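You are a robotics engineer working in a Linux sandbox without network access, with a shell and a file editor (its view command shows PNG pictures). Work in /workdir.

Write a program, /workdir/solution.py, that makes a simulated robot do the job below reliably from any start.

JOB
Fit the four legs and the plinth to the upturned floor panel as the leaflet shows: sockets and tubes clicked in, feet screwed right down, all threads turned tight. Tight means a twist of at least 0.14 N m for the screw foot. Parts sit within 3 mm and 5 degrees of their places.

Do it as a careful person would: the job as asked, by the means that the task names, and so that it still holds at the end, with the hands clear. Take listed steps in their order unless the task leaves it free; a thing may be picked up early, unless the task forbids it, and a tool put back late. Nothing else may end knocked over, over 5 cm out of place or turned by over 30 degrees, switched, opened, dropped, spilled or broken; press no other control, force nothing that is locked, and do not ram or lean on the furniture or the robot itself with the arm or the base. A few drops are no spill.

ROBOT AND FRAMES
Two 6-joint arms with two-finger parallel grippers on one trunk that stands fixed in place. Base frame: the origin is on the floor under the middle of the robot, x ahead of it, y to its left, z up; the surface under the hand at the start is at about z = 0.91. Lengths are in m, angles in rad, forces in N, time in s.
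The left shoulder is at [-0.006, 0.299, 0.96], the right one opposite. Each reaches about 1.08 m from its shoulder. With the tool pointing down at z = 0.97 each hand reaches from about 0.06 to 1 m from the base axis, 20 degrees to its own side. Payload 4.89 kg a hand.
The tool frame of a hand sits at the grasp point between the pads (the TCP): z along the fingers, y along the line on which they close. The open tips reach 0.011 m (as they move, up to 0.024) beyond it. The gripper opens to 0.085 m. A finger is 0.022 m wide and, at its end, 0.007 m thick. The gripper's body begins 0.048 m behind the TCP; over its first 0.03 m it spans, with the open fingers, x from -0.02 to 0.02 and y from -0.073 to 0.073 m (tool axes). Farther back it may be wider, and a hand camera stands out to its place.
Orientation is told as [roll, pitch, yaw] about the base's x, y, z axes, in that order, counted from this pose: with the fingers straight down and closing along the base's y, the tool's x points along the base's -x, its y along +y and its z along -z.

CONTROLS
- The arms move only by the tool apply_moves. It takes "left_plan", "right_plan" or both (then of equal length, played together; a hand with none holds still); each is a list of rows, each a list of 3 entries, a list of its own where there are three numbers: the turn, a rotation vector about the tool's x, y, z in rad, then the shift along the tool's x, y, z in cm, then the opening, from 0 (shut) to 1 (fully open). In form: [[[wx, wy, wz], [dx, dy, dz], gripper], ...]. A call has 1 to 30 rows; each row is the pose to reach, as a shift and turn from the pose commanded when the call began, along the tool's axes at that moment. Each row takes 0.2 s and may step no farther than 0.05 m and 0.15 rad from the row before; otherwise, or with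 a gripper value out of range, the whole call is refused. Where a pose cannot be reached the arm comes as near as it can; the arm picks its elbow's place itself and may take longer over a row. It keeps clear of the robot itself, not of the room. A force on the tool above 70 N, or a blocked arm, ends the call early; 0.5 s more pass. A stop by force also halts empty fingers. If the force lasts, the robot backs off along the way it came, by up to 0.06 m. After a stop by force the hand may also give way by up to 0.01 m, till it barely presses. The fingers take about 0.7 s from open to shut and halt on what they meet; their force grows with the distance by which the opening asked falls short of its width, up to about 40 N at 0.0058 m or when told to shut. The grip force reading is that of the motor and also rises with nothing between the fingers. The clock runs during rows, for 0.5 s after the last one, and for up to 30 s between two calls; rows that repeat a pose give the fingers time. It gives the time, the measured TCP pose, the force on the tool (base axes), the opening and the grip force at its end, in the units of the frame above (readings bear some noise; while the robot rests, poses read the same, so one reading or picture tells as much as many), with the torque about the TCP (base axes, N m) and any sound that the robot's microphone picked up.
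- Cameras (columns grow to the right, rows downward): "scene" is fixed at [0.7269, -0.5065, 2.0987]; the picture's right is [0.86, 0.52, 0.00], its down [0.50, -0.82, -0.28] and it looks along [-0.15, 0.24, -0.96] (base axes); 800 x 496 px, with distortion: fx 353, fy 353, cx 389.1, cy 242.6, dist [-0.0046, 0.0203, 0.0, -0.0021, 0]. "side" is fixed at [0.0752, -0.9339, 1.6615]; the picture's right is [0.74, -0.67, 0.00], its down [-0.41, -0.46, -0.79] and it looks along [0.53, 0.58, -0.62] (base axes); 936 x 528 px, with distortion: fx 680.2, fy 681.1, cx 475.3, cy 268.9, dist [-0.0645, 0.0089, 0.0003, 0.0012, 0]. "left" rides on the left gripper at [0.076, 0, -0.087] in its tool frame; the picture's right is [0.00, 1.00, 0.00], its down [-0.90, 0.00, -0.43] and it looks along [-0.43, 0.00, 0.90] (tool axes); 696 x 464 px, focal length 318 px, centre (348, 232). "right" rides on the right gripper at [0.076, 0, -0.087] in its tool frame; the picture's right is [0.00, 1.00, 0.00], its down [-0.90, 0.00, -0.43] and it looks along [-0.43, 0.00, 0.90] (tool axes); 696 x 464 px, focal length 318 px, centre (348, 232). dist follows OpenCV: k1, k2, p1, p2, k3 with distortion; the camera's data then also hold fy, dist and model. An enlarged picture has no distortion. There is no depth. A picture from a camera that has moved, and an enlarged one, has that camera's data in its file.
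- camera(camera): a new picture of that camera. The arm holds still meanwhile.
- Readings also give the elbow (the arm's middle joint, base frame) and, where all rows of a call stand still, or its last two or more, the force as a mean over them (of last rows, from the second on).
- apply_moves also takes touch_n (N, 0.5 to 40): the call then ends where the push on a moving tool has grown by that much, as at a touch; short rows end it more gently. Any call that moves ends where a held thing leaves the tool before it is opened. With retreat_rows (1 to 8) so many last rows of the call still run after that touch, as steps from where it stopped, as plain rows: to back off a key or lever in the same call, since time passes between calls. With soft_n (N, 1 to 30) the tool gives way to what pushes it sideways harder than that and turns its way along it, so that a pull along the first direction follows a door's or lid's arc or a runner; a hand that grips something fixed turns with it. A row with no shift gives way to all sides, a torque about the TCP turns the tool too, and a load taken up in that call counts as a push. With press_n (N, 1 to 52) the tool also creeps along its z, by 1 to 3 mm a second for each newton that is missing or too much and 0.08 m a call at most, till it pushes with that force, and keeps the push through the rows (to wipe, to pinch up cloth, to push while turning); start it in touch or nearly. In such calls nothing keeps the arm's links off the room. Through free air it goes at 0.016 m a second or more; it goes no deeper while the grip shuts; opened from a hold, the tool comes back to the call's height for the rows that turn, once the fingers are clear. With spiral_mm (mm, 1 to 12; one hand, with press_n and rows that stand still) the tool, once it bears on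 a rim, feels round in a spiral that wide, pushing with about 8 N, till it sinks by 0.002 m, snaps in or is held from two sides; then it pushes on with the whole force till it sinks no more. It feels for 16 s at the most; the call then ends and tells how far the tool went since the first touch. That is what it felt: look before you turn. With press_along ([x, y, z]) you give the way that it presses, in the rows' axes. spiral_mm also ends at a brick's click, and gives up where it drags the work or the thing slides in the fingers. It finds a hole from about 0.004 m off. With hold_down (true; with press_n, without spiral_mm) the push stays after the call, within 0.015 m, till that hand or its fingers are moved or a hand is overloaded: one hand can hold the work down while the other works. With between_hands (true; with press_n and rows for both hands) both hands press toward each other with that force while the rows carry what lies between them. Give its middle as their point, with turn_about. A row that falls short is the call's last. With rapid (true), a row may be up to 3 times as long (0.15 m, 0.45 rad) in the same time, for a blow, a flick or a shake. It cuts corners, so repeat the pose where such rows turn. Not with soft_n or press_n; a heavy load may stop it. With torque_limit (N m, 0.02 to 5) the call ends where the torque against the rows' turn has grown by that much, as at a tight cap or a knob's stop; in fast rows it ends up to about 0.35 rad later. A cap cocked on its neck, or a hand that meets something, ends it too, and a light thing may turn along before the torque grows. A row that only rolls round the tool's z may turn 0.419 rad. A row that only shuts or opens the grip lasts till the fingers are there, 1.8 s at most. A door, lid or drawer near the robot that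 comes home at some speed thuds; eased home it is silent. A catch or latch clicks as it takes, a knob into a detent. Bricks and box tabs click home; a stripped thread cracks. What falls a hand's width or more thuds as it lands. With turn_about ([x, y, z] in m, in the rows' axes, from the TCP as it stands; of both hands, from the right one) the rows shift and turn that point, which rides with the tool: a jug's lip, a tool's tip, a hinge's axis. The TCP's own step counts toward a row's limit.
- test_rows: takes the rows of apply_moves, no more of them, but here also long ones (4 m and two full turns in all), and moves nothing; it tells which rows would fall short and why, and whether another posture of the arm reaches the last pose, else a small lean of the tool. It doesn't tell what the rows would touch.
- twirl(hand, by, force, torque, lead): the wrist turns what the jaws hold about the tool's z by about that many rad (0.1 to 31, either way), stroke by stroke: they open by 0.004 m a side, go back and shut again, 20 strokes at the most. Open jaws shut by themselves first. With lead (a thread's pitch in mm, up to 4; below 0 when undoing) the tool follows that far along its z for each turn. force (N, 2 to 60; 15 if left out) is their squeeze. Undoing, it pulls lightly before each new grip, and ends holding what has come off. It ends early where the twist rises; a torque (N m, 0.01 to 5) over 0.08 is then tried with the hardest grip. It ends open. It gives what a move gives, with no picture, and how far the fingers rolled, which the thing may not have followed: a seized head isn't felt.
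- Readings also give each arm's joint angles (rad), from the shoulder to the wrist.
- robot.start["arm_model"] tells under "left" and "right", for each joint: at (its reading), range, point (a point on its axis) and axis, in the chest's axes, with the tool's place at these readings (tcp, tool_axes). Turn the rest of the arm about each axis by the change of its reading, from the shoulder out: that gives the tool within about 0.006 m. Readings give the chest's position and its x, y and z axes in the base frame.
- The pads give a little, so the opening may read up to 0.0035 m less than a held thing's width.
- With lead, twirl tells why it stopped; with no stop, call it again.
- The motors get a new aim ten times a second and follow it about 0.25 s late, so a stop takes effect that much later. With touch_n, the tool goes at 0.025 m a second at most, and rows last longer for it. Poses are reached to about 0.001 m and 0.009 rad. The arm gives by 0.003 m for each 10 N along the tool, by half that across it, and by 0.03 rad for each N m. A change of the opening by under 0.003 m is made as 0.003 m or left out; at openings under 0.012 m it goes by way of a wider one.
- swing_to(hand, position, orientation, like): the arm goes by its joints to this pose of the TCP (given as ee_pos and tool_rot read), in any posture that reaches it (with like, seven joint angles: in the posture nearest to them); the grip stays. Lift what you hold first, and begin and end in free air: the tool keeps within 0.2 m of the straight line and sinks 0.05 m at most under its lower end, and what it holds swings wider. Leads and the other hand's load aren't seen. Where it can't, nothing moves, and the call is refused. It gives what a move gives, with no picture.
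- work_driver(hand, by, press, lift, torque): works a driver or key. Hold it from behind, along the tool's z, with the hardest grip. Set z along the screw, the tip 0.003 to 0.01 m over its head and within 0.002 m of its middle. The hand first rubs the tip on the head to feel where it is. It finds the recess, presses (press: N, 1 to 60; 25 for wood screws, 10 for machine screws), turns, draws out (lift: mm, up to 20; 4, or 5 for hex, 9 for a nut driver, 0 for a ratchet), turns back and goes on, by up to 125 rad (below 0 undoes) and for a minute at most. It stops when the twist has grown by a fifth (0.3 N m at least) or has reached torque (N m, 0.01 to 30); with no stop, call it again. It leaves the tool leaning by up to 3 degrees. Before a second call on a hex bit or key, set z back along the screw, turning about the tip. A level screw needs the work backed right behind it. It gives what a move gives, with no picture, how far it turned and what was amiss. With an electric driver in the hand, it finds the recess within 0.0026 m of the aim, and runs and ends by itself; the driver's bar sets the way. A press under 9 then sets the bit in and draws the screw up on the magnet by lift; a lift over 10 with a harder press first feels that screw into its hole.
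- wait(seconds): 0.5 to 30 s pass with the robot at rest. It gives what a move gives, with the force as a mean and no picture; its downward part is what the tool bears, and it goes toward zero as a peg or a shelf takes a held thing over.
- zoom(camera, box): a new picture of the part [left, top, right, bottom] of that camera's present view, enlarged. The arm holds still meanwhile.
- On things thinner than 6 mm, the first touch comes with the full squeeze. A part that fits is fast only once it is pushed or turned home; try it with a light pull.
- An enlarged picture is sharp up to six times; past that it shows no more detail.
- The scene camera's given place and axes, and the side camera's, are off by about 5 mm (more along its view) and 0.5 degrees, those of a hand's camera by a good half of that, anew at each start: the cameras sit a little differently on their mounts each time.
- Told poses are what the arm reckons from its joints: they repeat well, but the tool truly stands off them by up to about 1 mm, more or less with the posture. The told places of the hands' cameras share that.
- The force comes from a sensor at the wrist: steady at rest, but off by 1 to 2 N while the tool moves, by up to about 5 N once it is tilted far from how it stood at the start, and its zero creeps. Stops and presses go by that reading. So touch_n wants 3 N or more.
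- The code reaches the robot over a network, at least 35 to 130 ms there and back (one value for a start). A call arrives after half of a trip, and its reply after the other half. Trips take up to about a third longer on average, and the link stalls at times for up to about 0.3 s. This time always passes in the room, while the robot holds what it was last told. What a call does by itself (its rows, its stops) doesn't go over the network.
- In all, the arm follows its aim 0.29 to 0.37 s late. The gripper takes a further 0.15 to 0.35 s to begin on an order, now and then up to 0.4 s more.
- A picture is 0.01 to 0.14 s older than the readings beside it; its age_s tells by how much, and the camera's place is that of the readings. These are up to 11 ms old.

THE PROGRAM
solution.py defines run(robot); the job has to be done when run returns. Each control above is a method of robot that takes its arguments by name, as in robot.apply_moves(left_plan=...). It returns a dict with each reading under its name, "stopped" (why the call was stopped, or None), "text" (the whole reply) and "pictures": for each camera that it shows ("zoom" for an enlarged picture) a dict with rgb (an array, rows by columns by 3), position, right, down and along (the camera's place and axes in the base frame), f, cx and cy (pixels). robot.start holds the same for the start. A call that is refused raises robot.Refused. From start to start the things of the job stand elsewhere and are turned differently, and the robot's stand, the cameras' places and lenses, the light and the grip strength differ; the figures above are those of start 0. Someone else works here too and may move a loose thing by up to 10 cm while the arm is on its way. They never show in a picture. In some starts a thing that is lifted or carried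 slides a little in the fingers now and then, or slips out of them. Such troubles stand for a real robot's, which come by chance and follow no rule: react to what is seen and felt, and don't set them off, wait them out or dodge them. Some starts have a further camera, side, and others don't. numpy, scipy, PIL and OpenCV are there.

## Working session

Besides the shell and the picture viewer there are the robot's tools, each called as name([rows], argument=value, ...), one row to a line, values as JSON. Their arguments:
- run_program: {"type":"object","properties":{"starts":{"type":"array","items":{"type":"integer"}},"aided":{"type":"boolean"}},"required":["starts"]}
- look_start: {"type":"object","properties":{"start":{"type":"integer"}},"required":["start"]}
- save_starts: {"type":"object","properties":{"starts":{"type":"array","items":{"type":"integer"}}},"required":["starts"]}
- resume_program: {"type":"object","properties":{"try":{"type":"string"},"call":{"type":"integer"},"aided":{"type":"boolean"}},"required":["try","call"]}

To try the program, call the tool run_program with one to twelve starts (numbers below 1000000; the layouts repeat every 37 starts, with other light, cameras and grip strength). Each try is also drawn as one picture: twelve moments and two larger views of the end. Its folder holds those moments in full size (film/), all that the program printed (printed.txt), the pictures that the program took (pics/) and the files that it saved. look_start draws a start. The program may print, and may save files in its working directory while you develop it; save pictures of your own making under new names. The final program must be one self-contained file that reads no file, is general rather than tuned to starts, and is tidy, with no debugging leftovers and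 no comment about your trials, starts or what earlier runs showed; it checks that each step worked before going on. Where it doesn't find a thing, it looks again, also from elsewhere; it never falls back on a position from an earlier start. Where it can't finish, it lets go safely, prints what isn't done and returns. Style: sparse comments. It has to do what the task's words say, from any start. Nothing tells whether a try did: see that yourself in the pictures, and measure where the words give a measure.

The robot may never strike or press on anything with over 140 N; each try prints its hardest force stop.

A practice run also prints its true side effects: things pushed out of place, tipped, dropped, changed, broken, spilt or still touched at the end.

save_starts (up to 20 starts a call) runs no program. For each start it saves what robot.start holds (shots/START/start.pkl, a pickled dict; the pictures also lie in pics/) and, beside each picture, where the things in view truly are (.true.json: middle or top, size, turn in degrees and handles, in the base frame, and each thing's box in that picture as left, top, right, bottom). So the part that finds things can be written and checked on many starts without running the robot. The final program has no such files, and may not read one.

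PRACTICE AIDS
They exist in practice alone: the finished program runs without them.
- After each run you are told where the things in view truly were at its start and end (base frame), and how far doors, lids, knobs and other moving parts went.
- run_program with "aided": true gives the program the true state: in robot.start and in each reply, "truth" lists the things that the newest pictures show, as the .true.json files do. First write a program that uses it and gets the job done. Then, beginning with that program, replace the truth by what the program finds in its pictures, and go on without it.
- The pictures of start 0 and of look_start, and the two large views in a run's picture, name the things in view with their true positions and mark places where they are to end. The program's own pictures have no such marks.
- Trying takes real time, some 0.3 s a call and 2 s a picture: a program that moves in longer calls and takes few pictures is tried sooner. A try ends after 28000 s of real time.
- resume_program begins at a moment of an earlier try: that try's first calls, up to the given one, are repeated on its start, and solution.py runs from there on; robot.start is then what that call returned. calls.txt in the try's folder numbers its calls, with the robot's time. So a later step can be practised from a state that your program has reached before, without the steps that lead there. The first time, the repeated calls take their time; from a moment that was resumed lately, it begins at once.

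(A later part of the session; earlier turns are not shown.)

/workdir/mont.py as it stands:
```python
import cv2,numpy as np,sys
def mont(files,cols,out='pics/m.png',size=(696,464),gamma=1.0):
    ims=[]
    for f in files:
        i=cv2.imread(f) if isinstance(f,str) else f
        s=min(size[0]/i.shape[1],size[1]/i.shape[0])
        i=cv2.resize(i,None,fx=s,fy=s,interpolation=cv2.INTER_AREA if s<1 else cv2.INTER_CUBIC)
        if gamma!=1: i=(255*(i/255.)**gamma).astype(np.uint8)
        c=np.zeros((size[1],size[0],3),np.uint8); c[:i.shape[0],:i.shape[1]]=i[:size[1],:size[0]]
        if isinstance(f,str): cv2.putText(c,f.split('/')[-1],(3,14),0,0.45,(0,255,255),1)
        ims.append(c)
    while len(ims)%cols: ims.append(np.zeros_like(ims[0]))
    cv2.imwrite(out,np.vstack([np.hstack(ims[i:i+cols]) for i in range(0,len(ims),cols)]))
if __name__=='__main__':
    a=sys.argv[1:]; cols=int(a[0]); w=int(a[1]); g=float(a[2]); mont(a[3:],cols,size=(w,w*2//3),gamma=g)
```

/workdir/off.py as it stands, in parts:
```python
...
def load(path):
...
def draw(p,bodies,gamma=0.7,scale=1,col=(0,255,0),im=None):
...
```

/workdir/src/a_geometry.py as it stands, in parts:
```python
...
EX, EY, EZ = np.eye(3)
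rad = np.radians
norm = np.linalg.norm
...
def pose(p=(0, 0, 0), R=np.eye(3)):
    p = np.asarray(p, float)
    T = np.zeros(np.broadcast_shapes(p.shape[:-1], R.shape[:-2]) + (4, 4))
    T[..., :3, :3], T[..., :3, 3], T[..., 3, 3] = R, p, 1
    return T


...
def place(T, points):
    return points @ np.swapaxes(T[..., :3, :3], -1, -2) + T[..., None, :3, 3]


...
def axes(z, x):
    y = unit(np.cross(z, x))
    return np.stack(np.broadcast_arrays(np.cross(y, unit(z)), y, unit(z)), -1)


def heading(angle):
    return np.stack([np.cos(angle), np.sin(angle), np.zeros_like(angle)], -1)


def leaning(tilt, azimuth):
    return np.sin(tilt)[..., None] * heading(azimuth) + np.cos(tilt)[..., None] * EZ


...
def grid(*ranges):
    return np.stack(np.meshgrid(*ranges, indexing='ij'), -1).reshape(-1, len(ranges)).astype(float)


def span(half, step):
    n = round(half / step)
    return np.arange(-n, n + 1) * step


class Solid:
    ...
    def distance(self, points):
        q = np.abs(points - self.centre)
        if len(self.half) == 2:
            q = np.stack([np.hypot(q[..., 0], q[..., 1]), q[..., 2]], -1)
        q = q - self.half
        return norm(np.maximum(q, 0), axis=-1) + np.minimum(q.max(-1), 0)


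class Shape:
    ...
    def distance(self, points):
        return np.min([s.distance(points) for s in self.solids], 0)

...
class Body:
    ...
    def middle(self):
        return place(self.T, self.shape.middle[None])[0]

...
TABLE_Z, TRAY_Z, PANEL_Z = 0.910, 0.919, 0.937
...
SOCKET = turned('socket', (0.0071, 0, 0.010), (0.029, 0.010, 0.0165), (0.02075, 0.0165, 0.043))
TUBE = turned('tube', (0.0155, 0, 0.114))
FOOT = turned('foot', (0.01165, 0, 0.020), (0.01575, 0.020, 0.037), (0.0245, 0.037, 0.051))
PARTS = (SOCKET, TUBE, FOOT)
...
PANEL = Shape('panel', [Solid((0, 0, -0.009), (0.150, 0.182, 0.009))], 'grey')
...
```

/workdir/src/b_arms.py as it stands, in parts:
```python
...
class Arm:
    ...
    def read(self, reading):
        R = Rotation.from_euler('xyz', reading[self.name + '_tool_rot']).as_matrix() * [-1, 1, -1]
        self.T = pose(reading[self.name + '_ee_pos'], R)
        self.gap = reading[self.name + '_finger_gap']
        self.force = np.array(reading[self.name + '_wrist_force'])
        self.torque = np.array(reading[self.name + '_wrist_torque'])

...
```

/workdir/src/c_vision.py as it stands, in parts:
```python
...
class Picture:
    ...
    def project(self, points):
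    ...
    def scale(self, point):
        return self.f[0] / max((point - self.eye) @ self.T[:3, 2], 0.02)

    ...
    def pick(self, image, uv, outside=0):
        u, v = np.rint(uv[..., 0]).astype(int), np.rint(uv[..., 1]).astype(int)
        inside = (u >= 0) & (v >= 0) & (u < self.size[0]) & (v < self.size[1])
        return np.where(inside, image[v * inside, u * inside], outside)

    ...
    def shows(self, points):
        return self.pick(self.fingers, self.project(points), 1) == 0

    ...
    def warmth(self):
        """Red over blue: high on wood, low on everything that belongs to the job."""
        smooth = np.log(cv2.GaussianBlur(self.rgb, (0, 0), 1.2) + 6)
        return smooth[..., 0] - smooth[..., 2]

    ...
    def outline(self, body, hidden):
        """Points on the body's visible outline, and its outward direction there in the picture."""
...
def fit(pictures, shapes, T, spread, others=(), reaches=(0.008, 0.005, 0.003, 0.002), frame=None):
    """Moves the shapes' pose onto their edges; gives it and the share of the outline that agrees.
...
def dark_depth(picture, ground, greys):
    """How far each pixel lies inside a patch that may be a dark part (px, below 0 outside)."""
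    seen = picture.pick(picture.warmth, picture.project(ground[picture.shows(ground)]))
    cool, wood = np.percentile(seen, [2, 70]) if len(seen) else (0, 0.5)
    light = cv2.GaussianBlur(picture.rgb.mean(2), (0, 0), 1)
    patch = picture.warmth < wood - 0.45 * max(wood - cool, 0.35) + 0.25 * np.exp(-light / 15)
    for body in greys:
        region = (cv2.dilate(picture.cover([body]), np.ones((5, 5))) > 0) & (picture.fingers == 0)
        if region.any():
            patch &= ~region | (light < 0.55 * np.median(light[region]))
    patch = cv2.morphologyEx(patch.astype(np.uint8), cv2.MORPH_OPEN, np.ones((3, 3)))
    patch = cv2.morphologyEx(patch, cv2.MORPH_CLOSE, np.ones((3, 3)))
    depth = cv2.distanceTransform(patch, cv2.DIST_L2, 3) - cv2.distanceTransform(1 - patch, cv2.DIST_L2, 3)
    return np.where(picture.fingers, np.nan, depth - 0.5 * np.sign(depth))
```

View /workdir/pics/m.png

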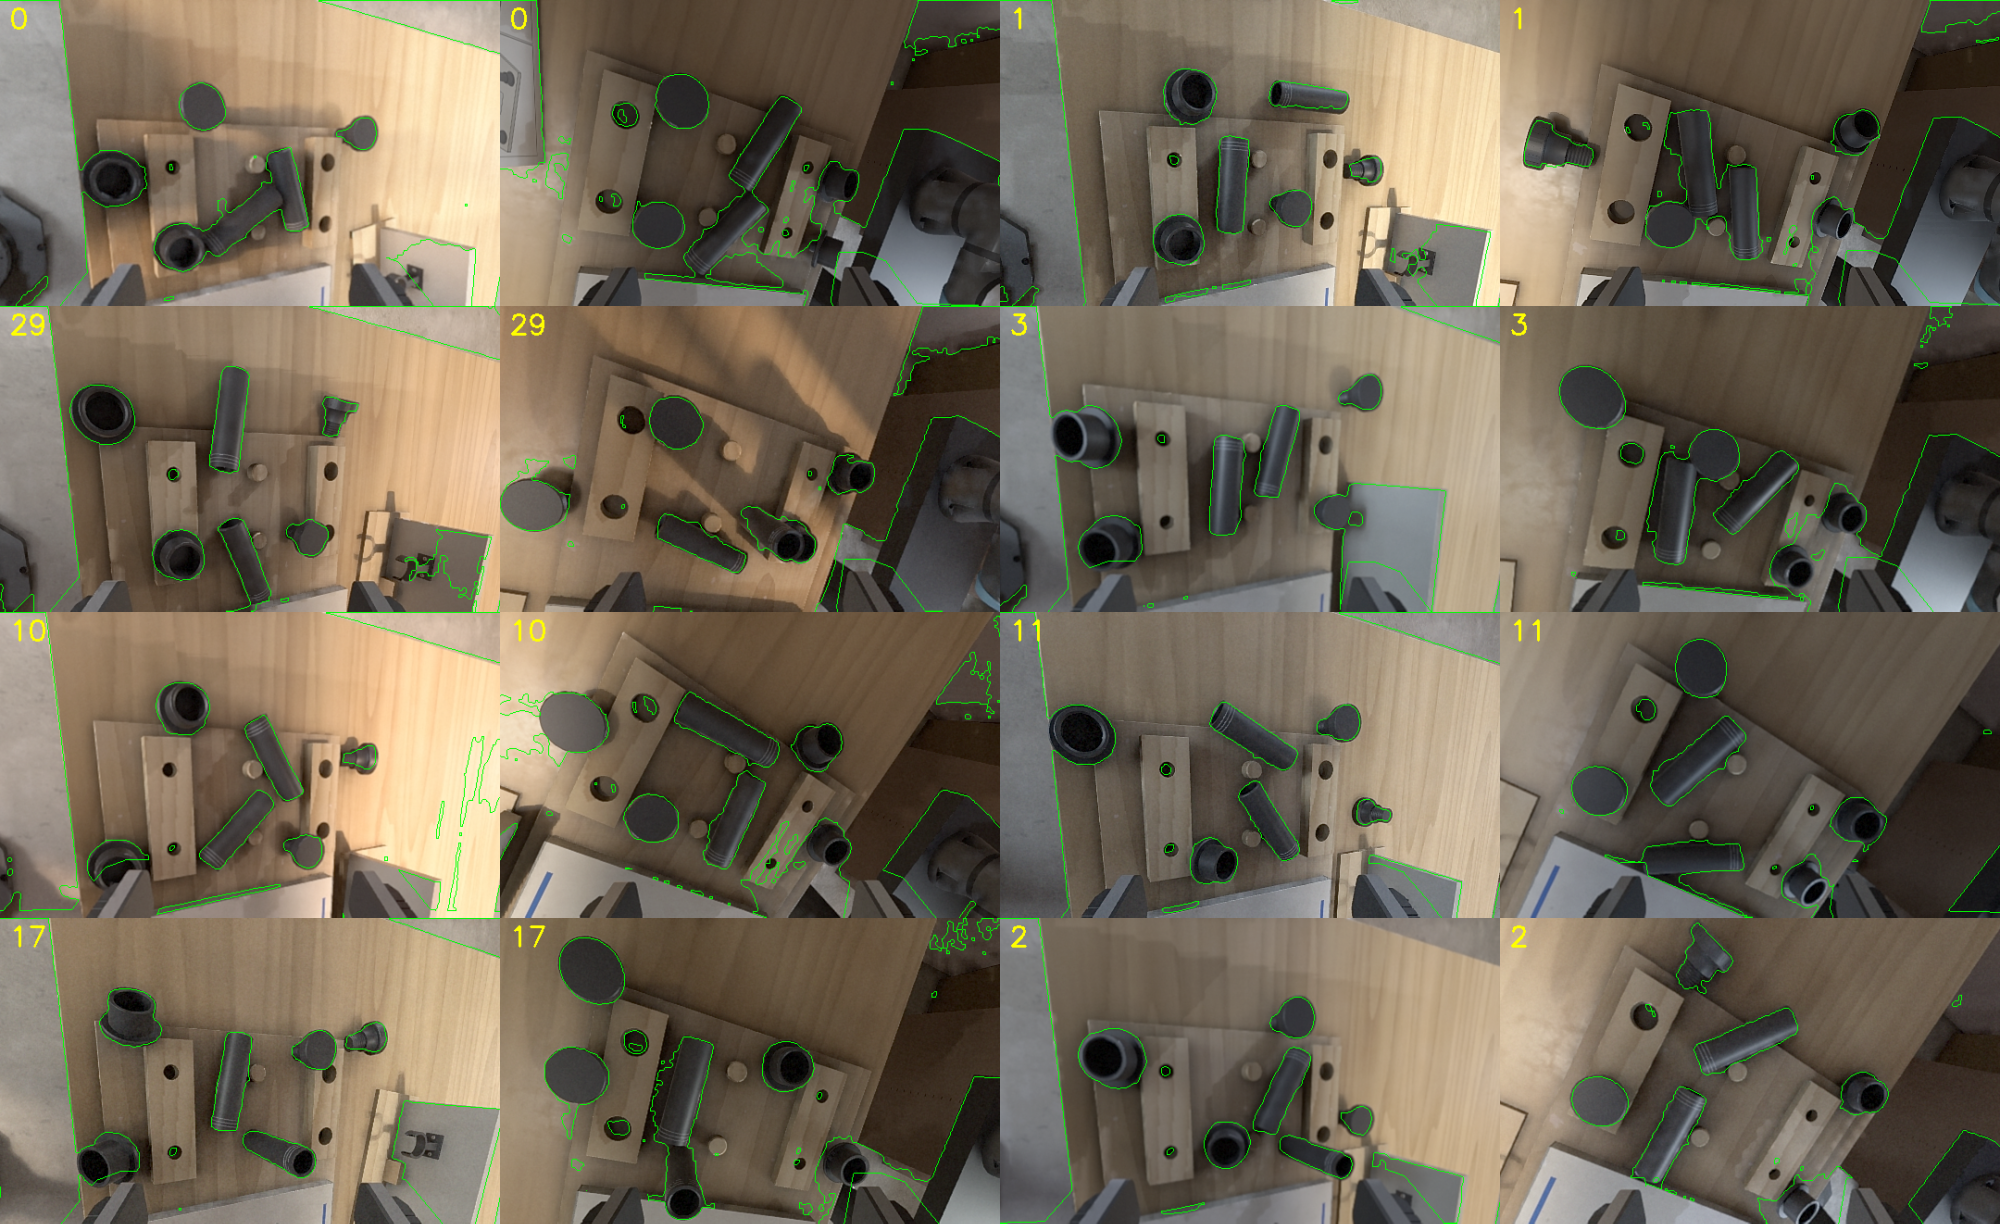

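```bash
cd /workdir && python3 - <<'EOF'
s=open('src/c_vision.py').read()
s=s.replace("patch = picture.warmth < wood - 0.45 * max(wood - cool, 0.35) + 0.25 * np.exp(-light / 15)","patch = picture.warmth < wood - 0.55 * max(wood - cool, 0.35) + 0.4 * np.exp(-light / 7)")
s+='''

def attitudes(shape):
    """Poses with the shape's middle at the origin and its axis in all directions."""
    steps = [(0, 1), (25, 8), (47, 12), (70, 16), (90, 18), (110, 16), (145, 8), (180, 1)]
    directions = np.concatenate([leaning(rad(np.full(n, tilt)), np.arange(n) * 2 * np.pi / n) for tilt, n in steps])
    if shape is TUBE:
        directions = np.r_[[EZ], leaning(rad(np.full(18, 90)), np.arange(18) * np.pi / 18), directions[9:21]]
    return pose(R=axes(directions, np.array([0.83, 0.55, 0.07]))) @ pose(-shape.middle)


def guesses(pictures, depths, seed, shape):
    """The attitudes and places near the seed whose outlines follow the patches best."""
    poses = attitudes(shape)
    corners = place(poses, shape.corners)
    shifts = grid(span(0.015, 0.005), span(0.015, 0.005), [0, 0.008, 0.017, 0.026])
    middles = seed * [1, 1, 0] + (TABLE_Z - corners[..., 2].min(1))[:, None] * EZ
    cost = np.zeros((len(poses), len(shifts)))
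    for picture, depth in zip(pictures, depths):
        uv = picture.project(corners + middles[:, None])
        extreme = (uv @ heading(np.arange(16) * np.pi / 8)[:, :2].T).argmax(1)
        rim = np.take_along_axis(corners + middles[:, None], extreme[..., None], 1)
        rim = np.concatenate([rim, (rim + np.roll(rim, 1, 1)) / 2], 1) if shape is TUBE else rim
        inside = picture.pick(depth, picture.project(rim[:, None] + shifts[:, None]), np.nan) / picture.scale(seed)
        cost += np.nan_to_num(np.where(inside > 0, np.minimum(inside, 0.006), np.minimum(-1.5 * inside, 0.015)), nan=0.003).mean(-1)
    best = cost.argmin(1)
    return [(cost[i, k] / len(pictures), shape, pose(middles[i] + shifts[k]) @ poses[i]) for i, k in enumerate(best)]


def fit_part(pictures, part, others, reaches=(0.006, 0.004, 0.003, 0.002)):
    T, agreement = fit(pictures, [part.shape], part.T, [0.01, 0.01, 0.01, 0.25, 0.25, 0.25], others, reaches)
    return Body(part.shape, T), agreement


def filling(pictures, depths, part, others):
    """The share of the part's picture that is dark, less the share of its surroundings that is."""
    inner, outer = [], []
    for picture, depth in zip(pictures, depths):
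        cover, known = picture.cover([part]), ~np.isnan(depth) & (picture.cover(others) == 0)
        width = max(3, int(0.005 * picture.scale(part.middle)))
        near = cv2.dilate(cover, cv2.getStructuringElement(cv2.MORPH_ELLIPSE, (2 * width + 1,) * 2))
        inner.append(depth[known & (cover > 0)] > 0)
        outer.append(depth[known & (near > cover)] > 0)
    inner, outer = np.concatenate(inner), np.concatenate(outer)
    return (2 * inner.sum() - len(inner)) / (len(inner) + 1) - outer.sum() / (len(outer) + 1)


def overlap(a, b):
    balls = a.shape.balls
    return -(b.distance(place(a.T, balls[:, :3])) - balls[:, 3]).min()


def find_parts(pictures, centre, half, greys, known):
    """The loose parts within that distance of the centre, each with a score."""
    ground = centre * [1, 1, 0] + grid(span(half[0], 0.004), span(half[1], 0.004), [TRAY_Z])
    depths = [dark_depth(p, ground[::7], greys) for p in pictures]
    points = ground[:, None] + np.array([0.006, 0.018, 0.03, 0.045])[:, None] * EZ
    inside = np.array([p.pick(d, p.project(points), np.nan) / p.scale(centre) for p, d in zip(pictures, depths)])
    thick = np.where((~np.isnan(inside)).sum(0) >= 2, np.nan_to_num(inside, nan=1).min(0), 0)
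    thick[np.any([b.distance(points) < 0.004 for b in greys + known], 0) | (thick > 0.034)] = 0
    points, thick, found = points.reshape(-1, 3), thick.ravel(), []
    points, thick = points[thick > 0.009], thick[thick > 0.009]
    for _ in range(60):
        if not len(points):
            break
        seed = points[thick.argmax()]
        apart = norm((points - seed)[:, :2], axis=1) > 0.02
        points, thick = points[apart], thick[apart]
        found += [g for shape in PARTS for g in sorted(guesses(pictures, depths, seed, shape), key=lambda g: g[0])[:6]]
    tried, scored = [], []
    for cost, shape, T in sorted(found, key=lambda g: g[0]):
        part = Body(shape, T)
        near = [(c, b) for c, b in tried if norm(b.middle - part.middle) < 0.022]
        if cost > min([0.0048] + [c + 0.0013 for c, _ in near]) or len(near) >= 8 or any(
                b.shape is shape and b.T[:3, 2] @ T[:3, 2] > 0.92 for _, b in near):
            continue
        tried.append((cost, part))
        part, agreement = fit_part(pictures, part, known)
        scored.append((agreement + filling(pictures, depths, part, known), part))
    parts = []
    for _, part in sorted(scored, key=lambda s: -s[0]):
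        if all(overlap(part, b) < 0.006 for b in parts + known):
            parts.append(part)
    scored = []
    for part in parts:
        others = known + [b for b in parts if b is not part]
        part, agreement = fit_part(pictures, part, others, (0.003, 0.002, 0.002))
        scored.append((agreement + filling(pictures, depths, part, others), part))
    return scored
'''
open('src/c_vision.py','w').write(s)
EOF
cat > t_det.py <<'EOF'
from off import *
import sys
NAME={'leg socket':SOCKET,'leg tube':TUBE,'screw foot':FOOT}
files=sorted(glob.glob('runs/01[5-8]_*/data.pkl'),key=lambda f:int(f.split('start')[1].split('/')[0]))
if len(sys.argv)>1: files=[f for f in files if f.split('start')[1].split('/')[0] in sys.argv[1:]]
ims=[]
for f in files:
    d=load(f); s=f.split('start')[1].split('/')[0]; t0=time.time(); res=[]
    for tag,sg in (('side_left',1),('side_right',-1)):
        pics=[p for p in d['pics'] if p.tag==tag]
        r=find_parts(pics,d['panel'][:3,3]+[0,.38*sg,0],(.28,.21),[Body(PANEL,d['panel'])],[])
        res+=r
        for p in pics[:4]:
            im=None
            for sc,b in r: im=draw(p,[b],col={SOCKET:(0,255,0),TUBE:(255,255,0),FOOT:(0,255,255)}[b.shape],im=im)
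            ims.append(im[:330,80:620])
    out=[]; used=set(); errs=[]; scs=[]
    for t in d['truth']:
        if t['name'] not in NAME: continue
        i=int(np.argmin([norm(b.middle-t['centre']) for _,b in res])); sc,b=res[i]; e=norm(b.middle-t['centre'])*1e3
        tilt=np.degrees(np.arccos(b.T[2,2])); et=min(abs(tilt-t['tilt']),abs(180-tilt-t['tilt']) if b.shape is TUBE else 999)
        if e<20: used.add(i)
        if b.shape is not NAME[t['name']] or e>4 or et>6: out.append(f"{t['name']}{t['centre']} tilt{t['tilt']} -> {b.shape.name} e{e:.1f} tilt{tilt:.0f} sc{sc:.2f}")
        else: errs.append((e,et)); scs.append(sc)
    print(s,f'{time.time()-t0:.0f}s','err',np.max(errs,0).round(1),'minscore %.2f'%min(scs),'extra',[(b.shape.name,b.middle.round(2).tolist(),round(sc,2)) for i,(sc,b) in enumerate(res) if i not in used and sc>0.4],*out,flush=True)
if len(files)<=2: mont(ims,4,size=(500,306))
EOF
python3 t_det.py 0 1
```

```text
0 37s err [3.9 2.7] minscore 1.09 extra [('tube', [0.46, 0.53, 0.92], np.float64(1.22)), ('foot', [0.65, 0.23, 0.94], np.float64(0.73)), ('socket', [0.42, 0.51, 0.95], np.float64(0.45)), ('foot', [0.82, -0.54, 0.95], np.float64(0.86)), ('tube', [0.84, -0.6, 0.97], np.float64(0.51)), ('socket', [0.81, -0.34, 0.93], np.float64(0.55)), ('tube', [0.8, -0.45, 0.99], np.float64(0.7)), ('socket', [0.8, -0.36, 0.96], np.float64(0.4)), ('socket', [0.81, -0.42, 0.94], np.float64(0.62)), ('tube', [0.84, -0.38, 0.93], np.float64(0.56))] leg tube[0.555, -0.418, 0.935] tilt90 -> tube e5.9 tilt90 sc0.92 leg tube[0.569, 0.225, 0.935] tilt90 -> tube e7.3 tilt91 sc1.20 leg tube[0.639, 0.259, 0.935] tilt90 -> foot e31.6 tilt94 sc0.73 screw foot[0.743, 0.335, 0.944] tilt0 -> foot e142.7 tilt94 sc0.73
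1 25s err [2.5 4.1] minscore 1.38 extra [('tube', [0.57, 0.57, 0.92], np.float64(1.02)), ('socket', [0.62, 0.34, 0.94], np.float64(0.63)), ('tube', [0.43, 0.46, 0.92], np.float64(0.78)), ('foot', [0.6, 0.29, 0.93], np.float64(0.53)), ('foot', [0.42, 0.37, 0.93], np.float64(0.41)), ('foot', [0.42, 0.32, 0.93], np.float64(0.44)), ('foot', [0.56, 0.57, 0.97], np.float64(0.52)), ('foot', [0.47, 0.58, 0.94], np.float64(0.75)), ('tube', [0.5, 0.61, 0.95], np.float64(0.72)), ('foot', [0.42, 0.54, 0.93], np.float64(0.63)), ('tube', [0.47, 0.53, 0.99], np.float64(0.57)), ('tube', [0.93, -0.52, 0.92], np.float64(0.65)), ('tube', [0.43, -0.2, 0.95], np.float64(0.73)), ('socket', [0.91, -0.49, 0.95], np.float64(0.85)), ('foot', [0.92, -0.45, 0.96], np.float64(0.49))] leg tube[0.612, 0.318, 0.935] tilt90 -> socket e23.8 tilt89 sc0.63 leg tube[0.734, 0.432, 0.926] tilt90 -> socket e146.5 tilt89 sc0.63 screw foot[0.825, -0.309, 0.933] tilt84 -> foot e111.6 tilt38 sc0.38 screw foot[0.83, 0.332, 0.933] tilt83 -> foot e150.2 tilt2 sc1.53
```

View /workdir/pics/m.png

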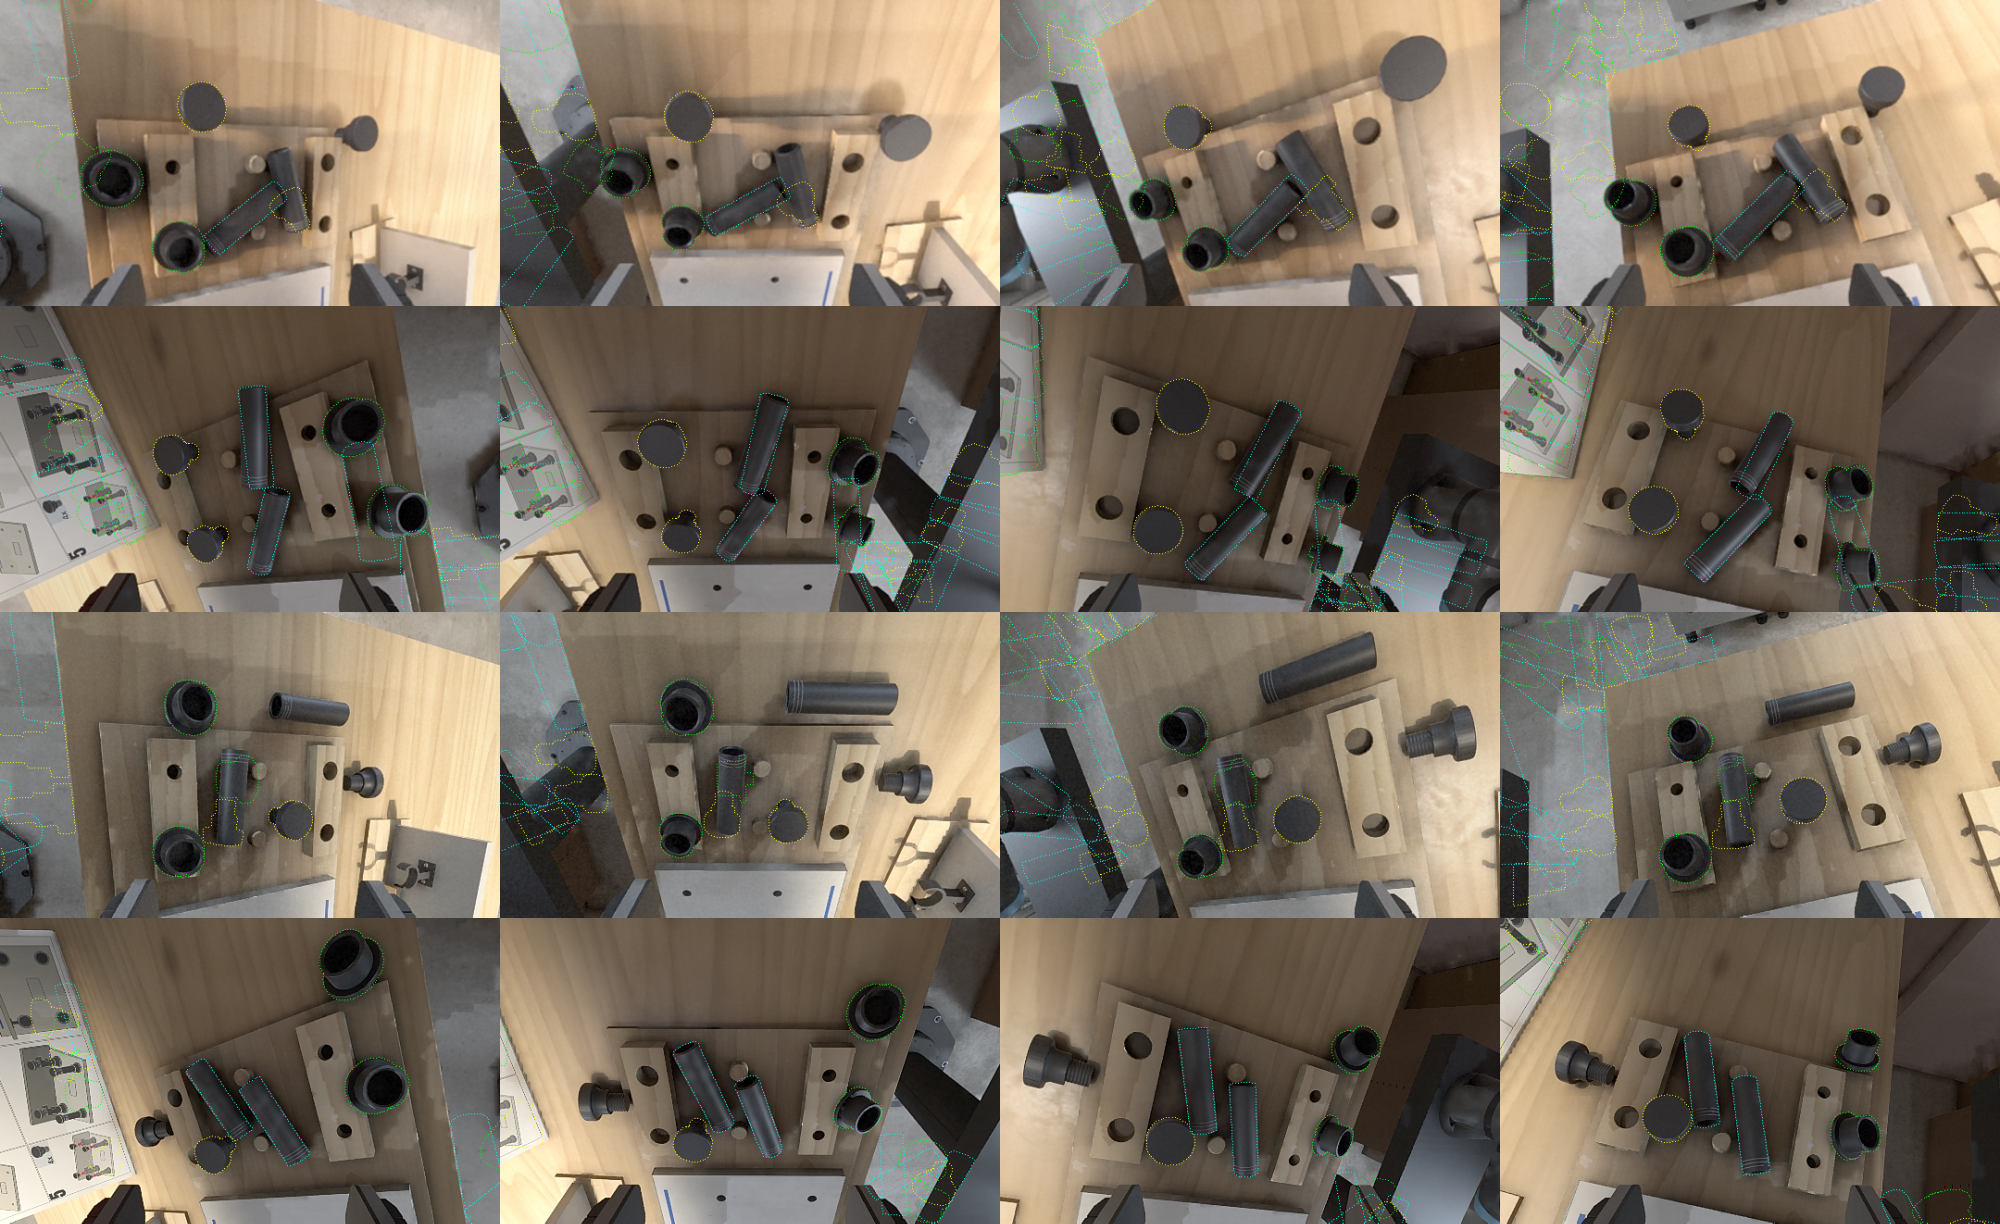

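```bash
cd /workdir && python3 - <<'EOF'
import re
s=open('src/c_vision.py').read()
s=s.replace("""    return np.where(picture.fingers, np.nan, depth - 0.5 * np.sign(depth))
""","""    wide = 0.04 * picture.scale(ground.mean(0))
    backdrop = cv2.distanceTransform((depth < wide).astype(np.uint8), cv2.DIST_L2, 3) < 1.15 * wide
    return np.where(picture.fingers | backdrop & patch, np.nan, depth - 0.5 * np.sign(depth))
""")
s=s.replace("""    patch = cv2.morphologyEx(patch, cv2.MORPH_CLOSE, np.ones((3, 3)))
""","""    patch = cv2.morphologyEx(patch, cv2.MORPH_CLOSE, np.ones((3, 3))) & (1 - picture.fingers)
""")
a=s.index("def filling("); b=s.index("def overlap(")
s=s[:a]+'''def filling(pictures, depths, part, others):
    """The share of the part's outline that has a dark patch inside it and none outside."""
    marks = []
    for picture, depth in zip(pictures, depths):
        points, normals = picture.outline(part, picture.cover(others))
        uv, step = picture.project(points), 0.004 * picture.scale(part.middle) * normals
        inner, outer = (np.nan_to_num(np.sign(picture.pick(depth, uv + k * step, np.nan))) for k in (-1, 1))
        marks.append(np.where(inner < 0, -1, (inner - outer) / 2))
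    marks = np.concatenate(marks)
    return marks.sum() / (len(marks) + 10)


'''+s[b:]
s=s.replace("reaches=(0.006, 0.004, 0.003, 0.002)):\n    T, agreement","reaches=(0.009, 0.006, 0.004, 0.002)):\n    T, agreement")
s=s.replace(" | (thick > 0.034)] = 0","] = 0")
open('src/c_vision.py','w').write(s)
EOF
python3 t_det.py 0 1 2 3 4 5 6 7 > /tmp/a.txt & python3 t_det.py 8 9 10 11 17 23 25 29 > /tmp/b.txt; wait; cat /tmp/a.txt /tmp/b.txt | sed 's/np.float64//g'
```

```text
0 12s err [3.7 2.5] minscore 1.19 extra [('tube', [0.74, 0.53, 0.92], (1.34)), ('foot', [0.65, 0.23, 0.94], (0.72)), ('socket', [0.8, -0.35, 0.96], (0.52))] leg tube[0.569, 0.225, 0.935] tilt90 -> tube e7.2 tilt91 sc1.30 leg tube[0.639, 0.259, 0.935] tilt90 -> foot e31.0 tilt94 sc0.72 screw foot[0.743, 0.335, 0.944] tilt0 -> foot e142.1 tilt94 sc0.72
1 7s err [2.6 4.1] minscore 1.47 extra [('foot', [0.6, 0.29, 0.93], (0.48)), ('socket', [0.62, 0.35, 0.93], (0.48)), ('tube', [0.92, -0.41, 0.96], (0.41))] leg tube[0.612, 0.318, 0.935] tilt90 -> foot e28.2 tilt92 sc0.48 leg tube[0.734, 0.432, 0.926] tilt90 -> socket e143.1 tilt88 sc0.48 screw foot[0.825, -0.309, 0.933] tilt84 -> foot e111.2 tilt38 sc0.24 screw foot[0.83, 0.332, 0.933] tilt83 -> foot e150.2 tilt2 sc1.71
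2 6s err [2.8 3.7] minscore 1.40 extra [] leg socket[0.59, -0.286, 0.941] tilt28 -> socket e4.8 tilt31 sc1.25 leg socket[0.59, 0.312, 0.941] tilt28 -> socket e2.6 tilt18 sc1.11 screw foot[0.84, -0.475, 0.929] tilt71 -> tube e89.1 tilt90 sc1.51 screw foot[0.919, 0.228, 0.935] tilt0 -> tube e120.4 tilt1 sc1.40
3 9s err [3.1 3.3] minscore 1.29 extra [('tube', [0.84, 0.28, 0.99], (0.69)), ('socket', [0.67, 0.3, 0.93], (0.45))] leg socket[0.472, 0.348, 0.938] tilt47 -> socket e1.7 tilt55 sc1.19 leg socket[0.483, 0.242, 0.94] tilt34 -> socket e1.0 tilt46 sc1.15 leg tube[0.686, 0.338, 0.935] tilt90 -> socket e12.9 tilt85 sc0.14 leg tube[0.705, -0.301, 0.935] tilt90 -> tube e7.6 tilt108 sc0.59 screw foot[0.762, 0.26, 0.945] tilt0 -> foot e6.0 tilt21 sc1.27
4 7s err [2.  4.2] minscore 1.31 extra [('tube', [0.65, 0.27, 0.96], (0.65))] leg socket[0.421, 0.222, 0.938] tilt47 -> socket e2.6 tilt57 sc1.04 leg tube[0.659, 0.302, 0.935] tilt90 -> tube e38.5 tilt47 sc0.65 screw foot[0.71, 0.211, 0.945] tilt0 -> foot e11.3 tilt31 sc0.63 screw foot[0.771, 0.354, 0.935] tilt0 -> tube e143.2 tilt47 sc0.65
5 10s err [1.6 2.7] minscore 1.35 extra [('tube', [0.42, 0.2, 0.91], (0.57))] leg tube[0.541, 0.351, 0.926] tilt90 -> foot e36.4 tilt77 sc0.21 screw foot[0.766, -0.408, 0.945] tilt0 -> foot e6.4 tilt21 sc1.31
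6 9s err [2.6 5.9] minscore 1.40 extra [('tube', [0.91, 0.2, 0.98], (0.87)), ('tube', [0.62, 0.3, 1.0], (0.51)), ('socket', [0.89, -0.26, 0.95], (0.42))] leg tube[0.62, 0.26, 0.976] tilt0 -> tube e40.9 tilt44 sc0.51 screw foot[0.73, -0.414, 0.935] tilt0 -> foot e3.0 tilt7 sc1.41 screw foot[0.804, -0.315, 0.944] tilt0 -> foot e8.0 tilt23 sc1.29 screw foot[0.83, 0.289, 0.929] tilt71 -> foot e128.7 tilt3 sc1.67
7 8s err [2.7 2.6] minscore 1.28 extra [('tube', [0.82, -0.63, 0.98], (0.51)), ('foot', [0.88, -0.67, 0.97], (0.57))] leg socket[0.424, -0.463, 0.938] tilt47 -> socket e4.0 tilt56 sc1.15 leg tube[0.602, -0.45, 0.976] tilt0 -> tube e76.1 tilt89 sc1.34 screw foot[0.711, 0.16, 0.945] tilt0 -> tube e98.2 tilt90 sc1.61 screw foot[0.781, -0.488, 0.929] tilt71 -> foot e113.2 tilt2 sc1.28
8 8s err [2.8 5.1] minscore 0.99 extra [('tube', [0.86, -0.49, 0.99], (0.58))] leg socket[0.474, 0.275, 0.94] tilt0 -> socket e2.9 tilt6 sc1.38 screw foot[0.769, -0.436, 0.929] tilt71 -> tube e125.5 tilt50 sc0.58 screw foot[0.829, 0.338, 0.929] tilt71 -> foot e124.9 tilt1 sc1.60
9 7s err [2.2 4.4] minscore 1.41 extra [('tube', [0.43, 0.27, 0.92], (0.83)), ('socket', [0.92, 0.11, 0.94], (0.4))] leg tube[0.605, 0.166, 0.935] tilt90 -> tube e5.7 tilt98 sc1.24 leg tube[0.608, -0.423, 0.976] tilt0 -> foot e81.3 tilt0 sc1.59
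10 6s err [2.3 2.9] minscore 1.25 extra [] leg socket[0.53, 0.248, 0.94] tilt0 -> foot e17.0 tilt166 sc0.93 leg tube[0.675, 0.273, 0.935] tilt90 -> tube e17.3 tilt90 sc1.03 screw foot[0.854, -0.309, 0.944] tilt0 -> foot e4.6 tilt6 sc1.27 screw foot[0.88, 0.365, 0.929] tilt71 -> tube e150.2 tilt90 sc1.52
11 7s err [2.8 3.4] minscore 1.44 extra [('tube', [1.06, 0.14, 0.98], (1.18))] leg socket[0.637, -0.42, 0.94] tilt0 -> socket e3.5 tilt11 sc1.48 leg socket[0.654, -0.315, 0.941] tilt25 -> socket e2.4 tilt33 sc1.53 screw foot[1.029, 0.227, 0.935] tilt180 -> tube e72.7 tilt92 sc-0.54
17 5s err [1.8 3.2] minscore 1.41 extra [] leg socket[0.571, 0.195, 0.938] tilt46 -> socket e2.0 tilt58 sc1.00 leg tube[0.749, 0.194, 0.976] tilt0 -> tube e94.6 tilt90 sc1.57 leg tube[0.784, -0.299, 0.976] tilt0 -> tube e94.5 tilt90 sc1.25 leg tube[0.796, -0.38, 0.935] tilt90 -> tube e4.1 tilt90 sc1.25 screw foot[0.929, 0.332, 0.932] tilt81 -> foot e111.4 tilt2 sc1.68
23 8s err [2.2 4.1] minscore 1.22 extra [('socket', [0.97, -0.51, 0.94], (0.53))] screw foot[0.86, 0.327, 0.935] tilt180 -> tube e207.7 tilt90 sc1.62 screw foot[0.931, 0.17, 0.929] tilt70 -> tube e155.2 tilt90 sc1.62
25 4s err [2.4 5.8] minscore 1.43 extra [] leg socket[0.6, 0.434, 0.936] tilt105 -> socket e144.7 tilt29 sc1.72 leg tube[0.692, -0.267, 0.976] tilt0 -> tube e102.3 tilt91 sc1.52 leg tube[0.735, 0.4, 0.934] tilt82 -> tube e49.8 tilt92 sc-0.22 screw foot[0.797, 0.343, 0.945] tilt0 -> tube e60.0 tilt92 sc-0.22 screw foot[0.798, 0.253, 0.945] tilt0 -> tube e62.9 tilt90 sc1.43 screw foot[0.802, -0.267, 0.945] tilt0 -> foot e9.3 tilt23 sc1.31 screw foot[0.872, -0.365, 0.929] tilt71 -> foot e122.1 tilt23 sc1.31
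29 7s err [2.6 1.6] minscore 1.02 extra [('tube', [0.77, 0.57, 0.92], (0.73)), ('tube', [0.82, 0.59, 0.98], (0.42)), ('foot', [0.44, -0.57, 0.96], (0.46)), ('socket', [0.43, -0.27, 0.94], (0.42))] leg socket[0.487, -0.364, 0.94] tilt0 -> socket e4.9 tilt17 sc1.20 leg socket[0.541, -0.26, 0.947] tilt0 -> socket e8.6 tilt162 sc1.01 leg tube[0.601, -0.276, 0.976] tilt0 -> socket e73.0 tilt162 sc1.01 leg tube[0.657, -0.232, 0.935] tilt90 -> socket e120.2 tilt162 sc1.01 screw foot[0.776, 0.424, 0.929] tilt71 -> tube e151.0 tilt88 sc0.73
```

```bash
cd /workdir && cat > t_tmp.py <<'EOF'
from off import *
import sys
ims=[]
for s,tag in ((1,'side_left'),(25,'side_left'),(17,'side_right'),(10,'side_left')):
    d=load(glob.glob(f'runs/01[56]_start{s}/data.pkl')[0]); sg=1 if 'left' in tag else -1
    for p in [p for p in d['pics'] if p.tag==tag]:
        ground=d['panel'][:3,3]+[0,.38*sg,-.017]+grid(span(.28,.01),span(.21,.01),[0])
        D=dark_depth(p,ground,[Body(PANEL,d['panel'])])
        seen = p.pick(p.warmth, p.project(ground[p.shows(ground)])); print(s,np.percentile(seen,[2,10,30,50,70,90]).round(2), np.median(p.warmth[(p.cover([Body(PANEL,d['panel'])])>0)&(p.fingers==0)]).round(2), [p.pick(p.warmth,p.project(np.array([t['centre']]))).round(2)[0].item().__round__(2) for t in d['truth'] if t['name'] in('leg tube','screw foot') and (t['centre'][1]-d['panel'][1,3])*sg>0])
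        im=draw(p,[]); c,_=cv2.findContours((D>0).astype(np.uint8),1,1); cv2.drawContours(im,c,-1,(0,255,0),1); im[np.isnan(D)]//=np.uint8(2); im[np.isnan(D),2]+=60
        ims.append(im[:330,80:620])
mont(ims[:16],4,size=(500,306))
EOF
python3 t_tmp.py
```

```text
1 [-0.15 -0.03  0.23  0.35  0.41  0.51] -0.02 [-0.14, 0.04, -0.03, 0.05]
1 [-0.16 -0.05  0.24  0.35  0.4   0.48] -0.02 [-0.07, -0.1, -0.02, -0.04]
1 [-0.12 -0.05  0.09  0.3   0.36  0.44] -0.03 [-0.07, 0.03, -0.04, 0.07]
1 [-0.12 -0.05  0.15  0.33  0.37  0.48] -0.03 [-0.08, 0.13, -0.15, 0.04]
25 [-0.16 -0.03  0.12  0.31  0.38  0.48] -0.01 [-0.17, -0.14, -0.11, -0.11]
25 [-0.18 -0.05  0.15  0.31  0.38  0.48] 0.01 [-0.14, -0.08, 0.07, 0.06]
25 [-0.13 -0.05  0.02  0.25  0.33  0.4 ] -0.02 [-0.1, -0.02, 0.03, 0.07]
25 [-0.11 -0.05  0.03  0.28  0.35  0.41] -0.03 [-0.18, -0.09, -0.07, -0.01]
17 [0.01 0.14 0.44 0.52 0.56 0.62] 0.11 [0.08, -0.04, 0.03, 0.04]
17 [0.02 0.12 0.41 0.48 0.52 0.6 ] 0.12 [0.32, 0.02, 0.01, 0.04]
17 [0.03 0.19 0.44 0.5  0.61 0.69] 0.11 [0.28, 0.04, 0.03, 0.08]
17 [0.06 0.24 0.47 0.55 0.59 0.64] 0.11 [0.23, 0.06, 0.13, 0.11]
10 [0.1  0.18 0.48 0.58 0.63 0.7 ] 0.23 [0.09, 0.1, 0.18, 0.25]
10 [0.09 0.2  0.48 0.56 0.6  0.67] 0.24 [0.09, 0.18, 0.16, 0.2]
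10 [0.11 0.18 0.29 0.46 0.56 0.63] 0.22 [0.12, 0.19, 0.25, 0.12]
10 [0.12 0.17 0.32 0.57 0.61 0.7 ] 0.21 [0.2, 0.07, 0.23, 0.27]
```

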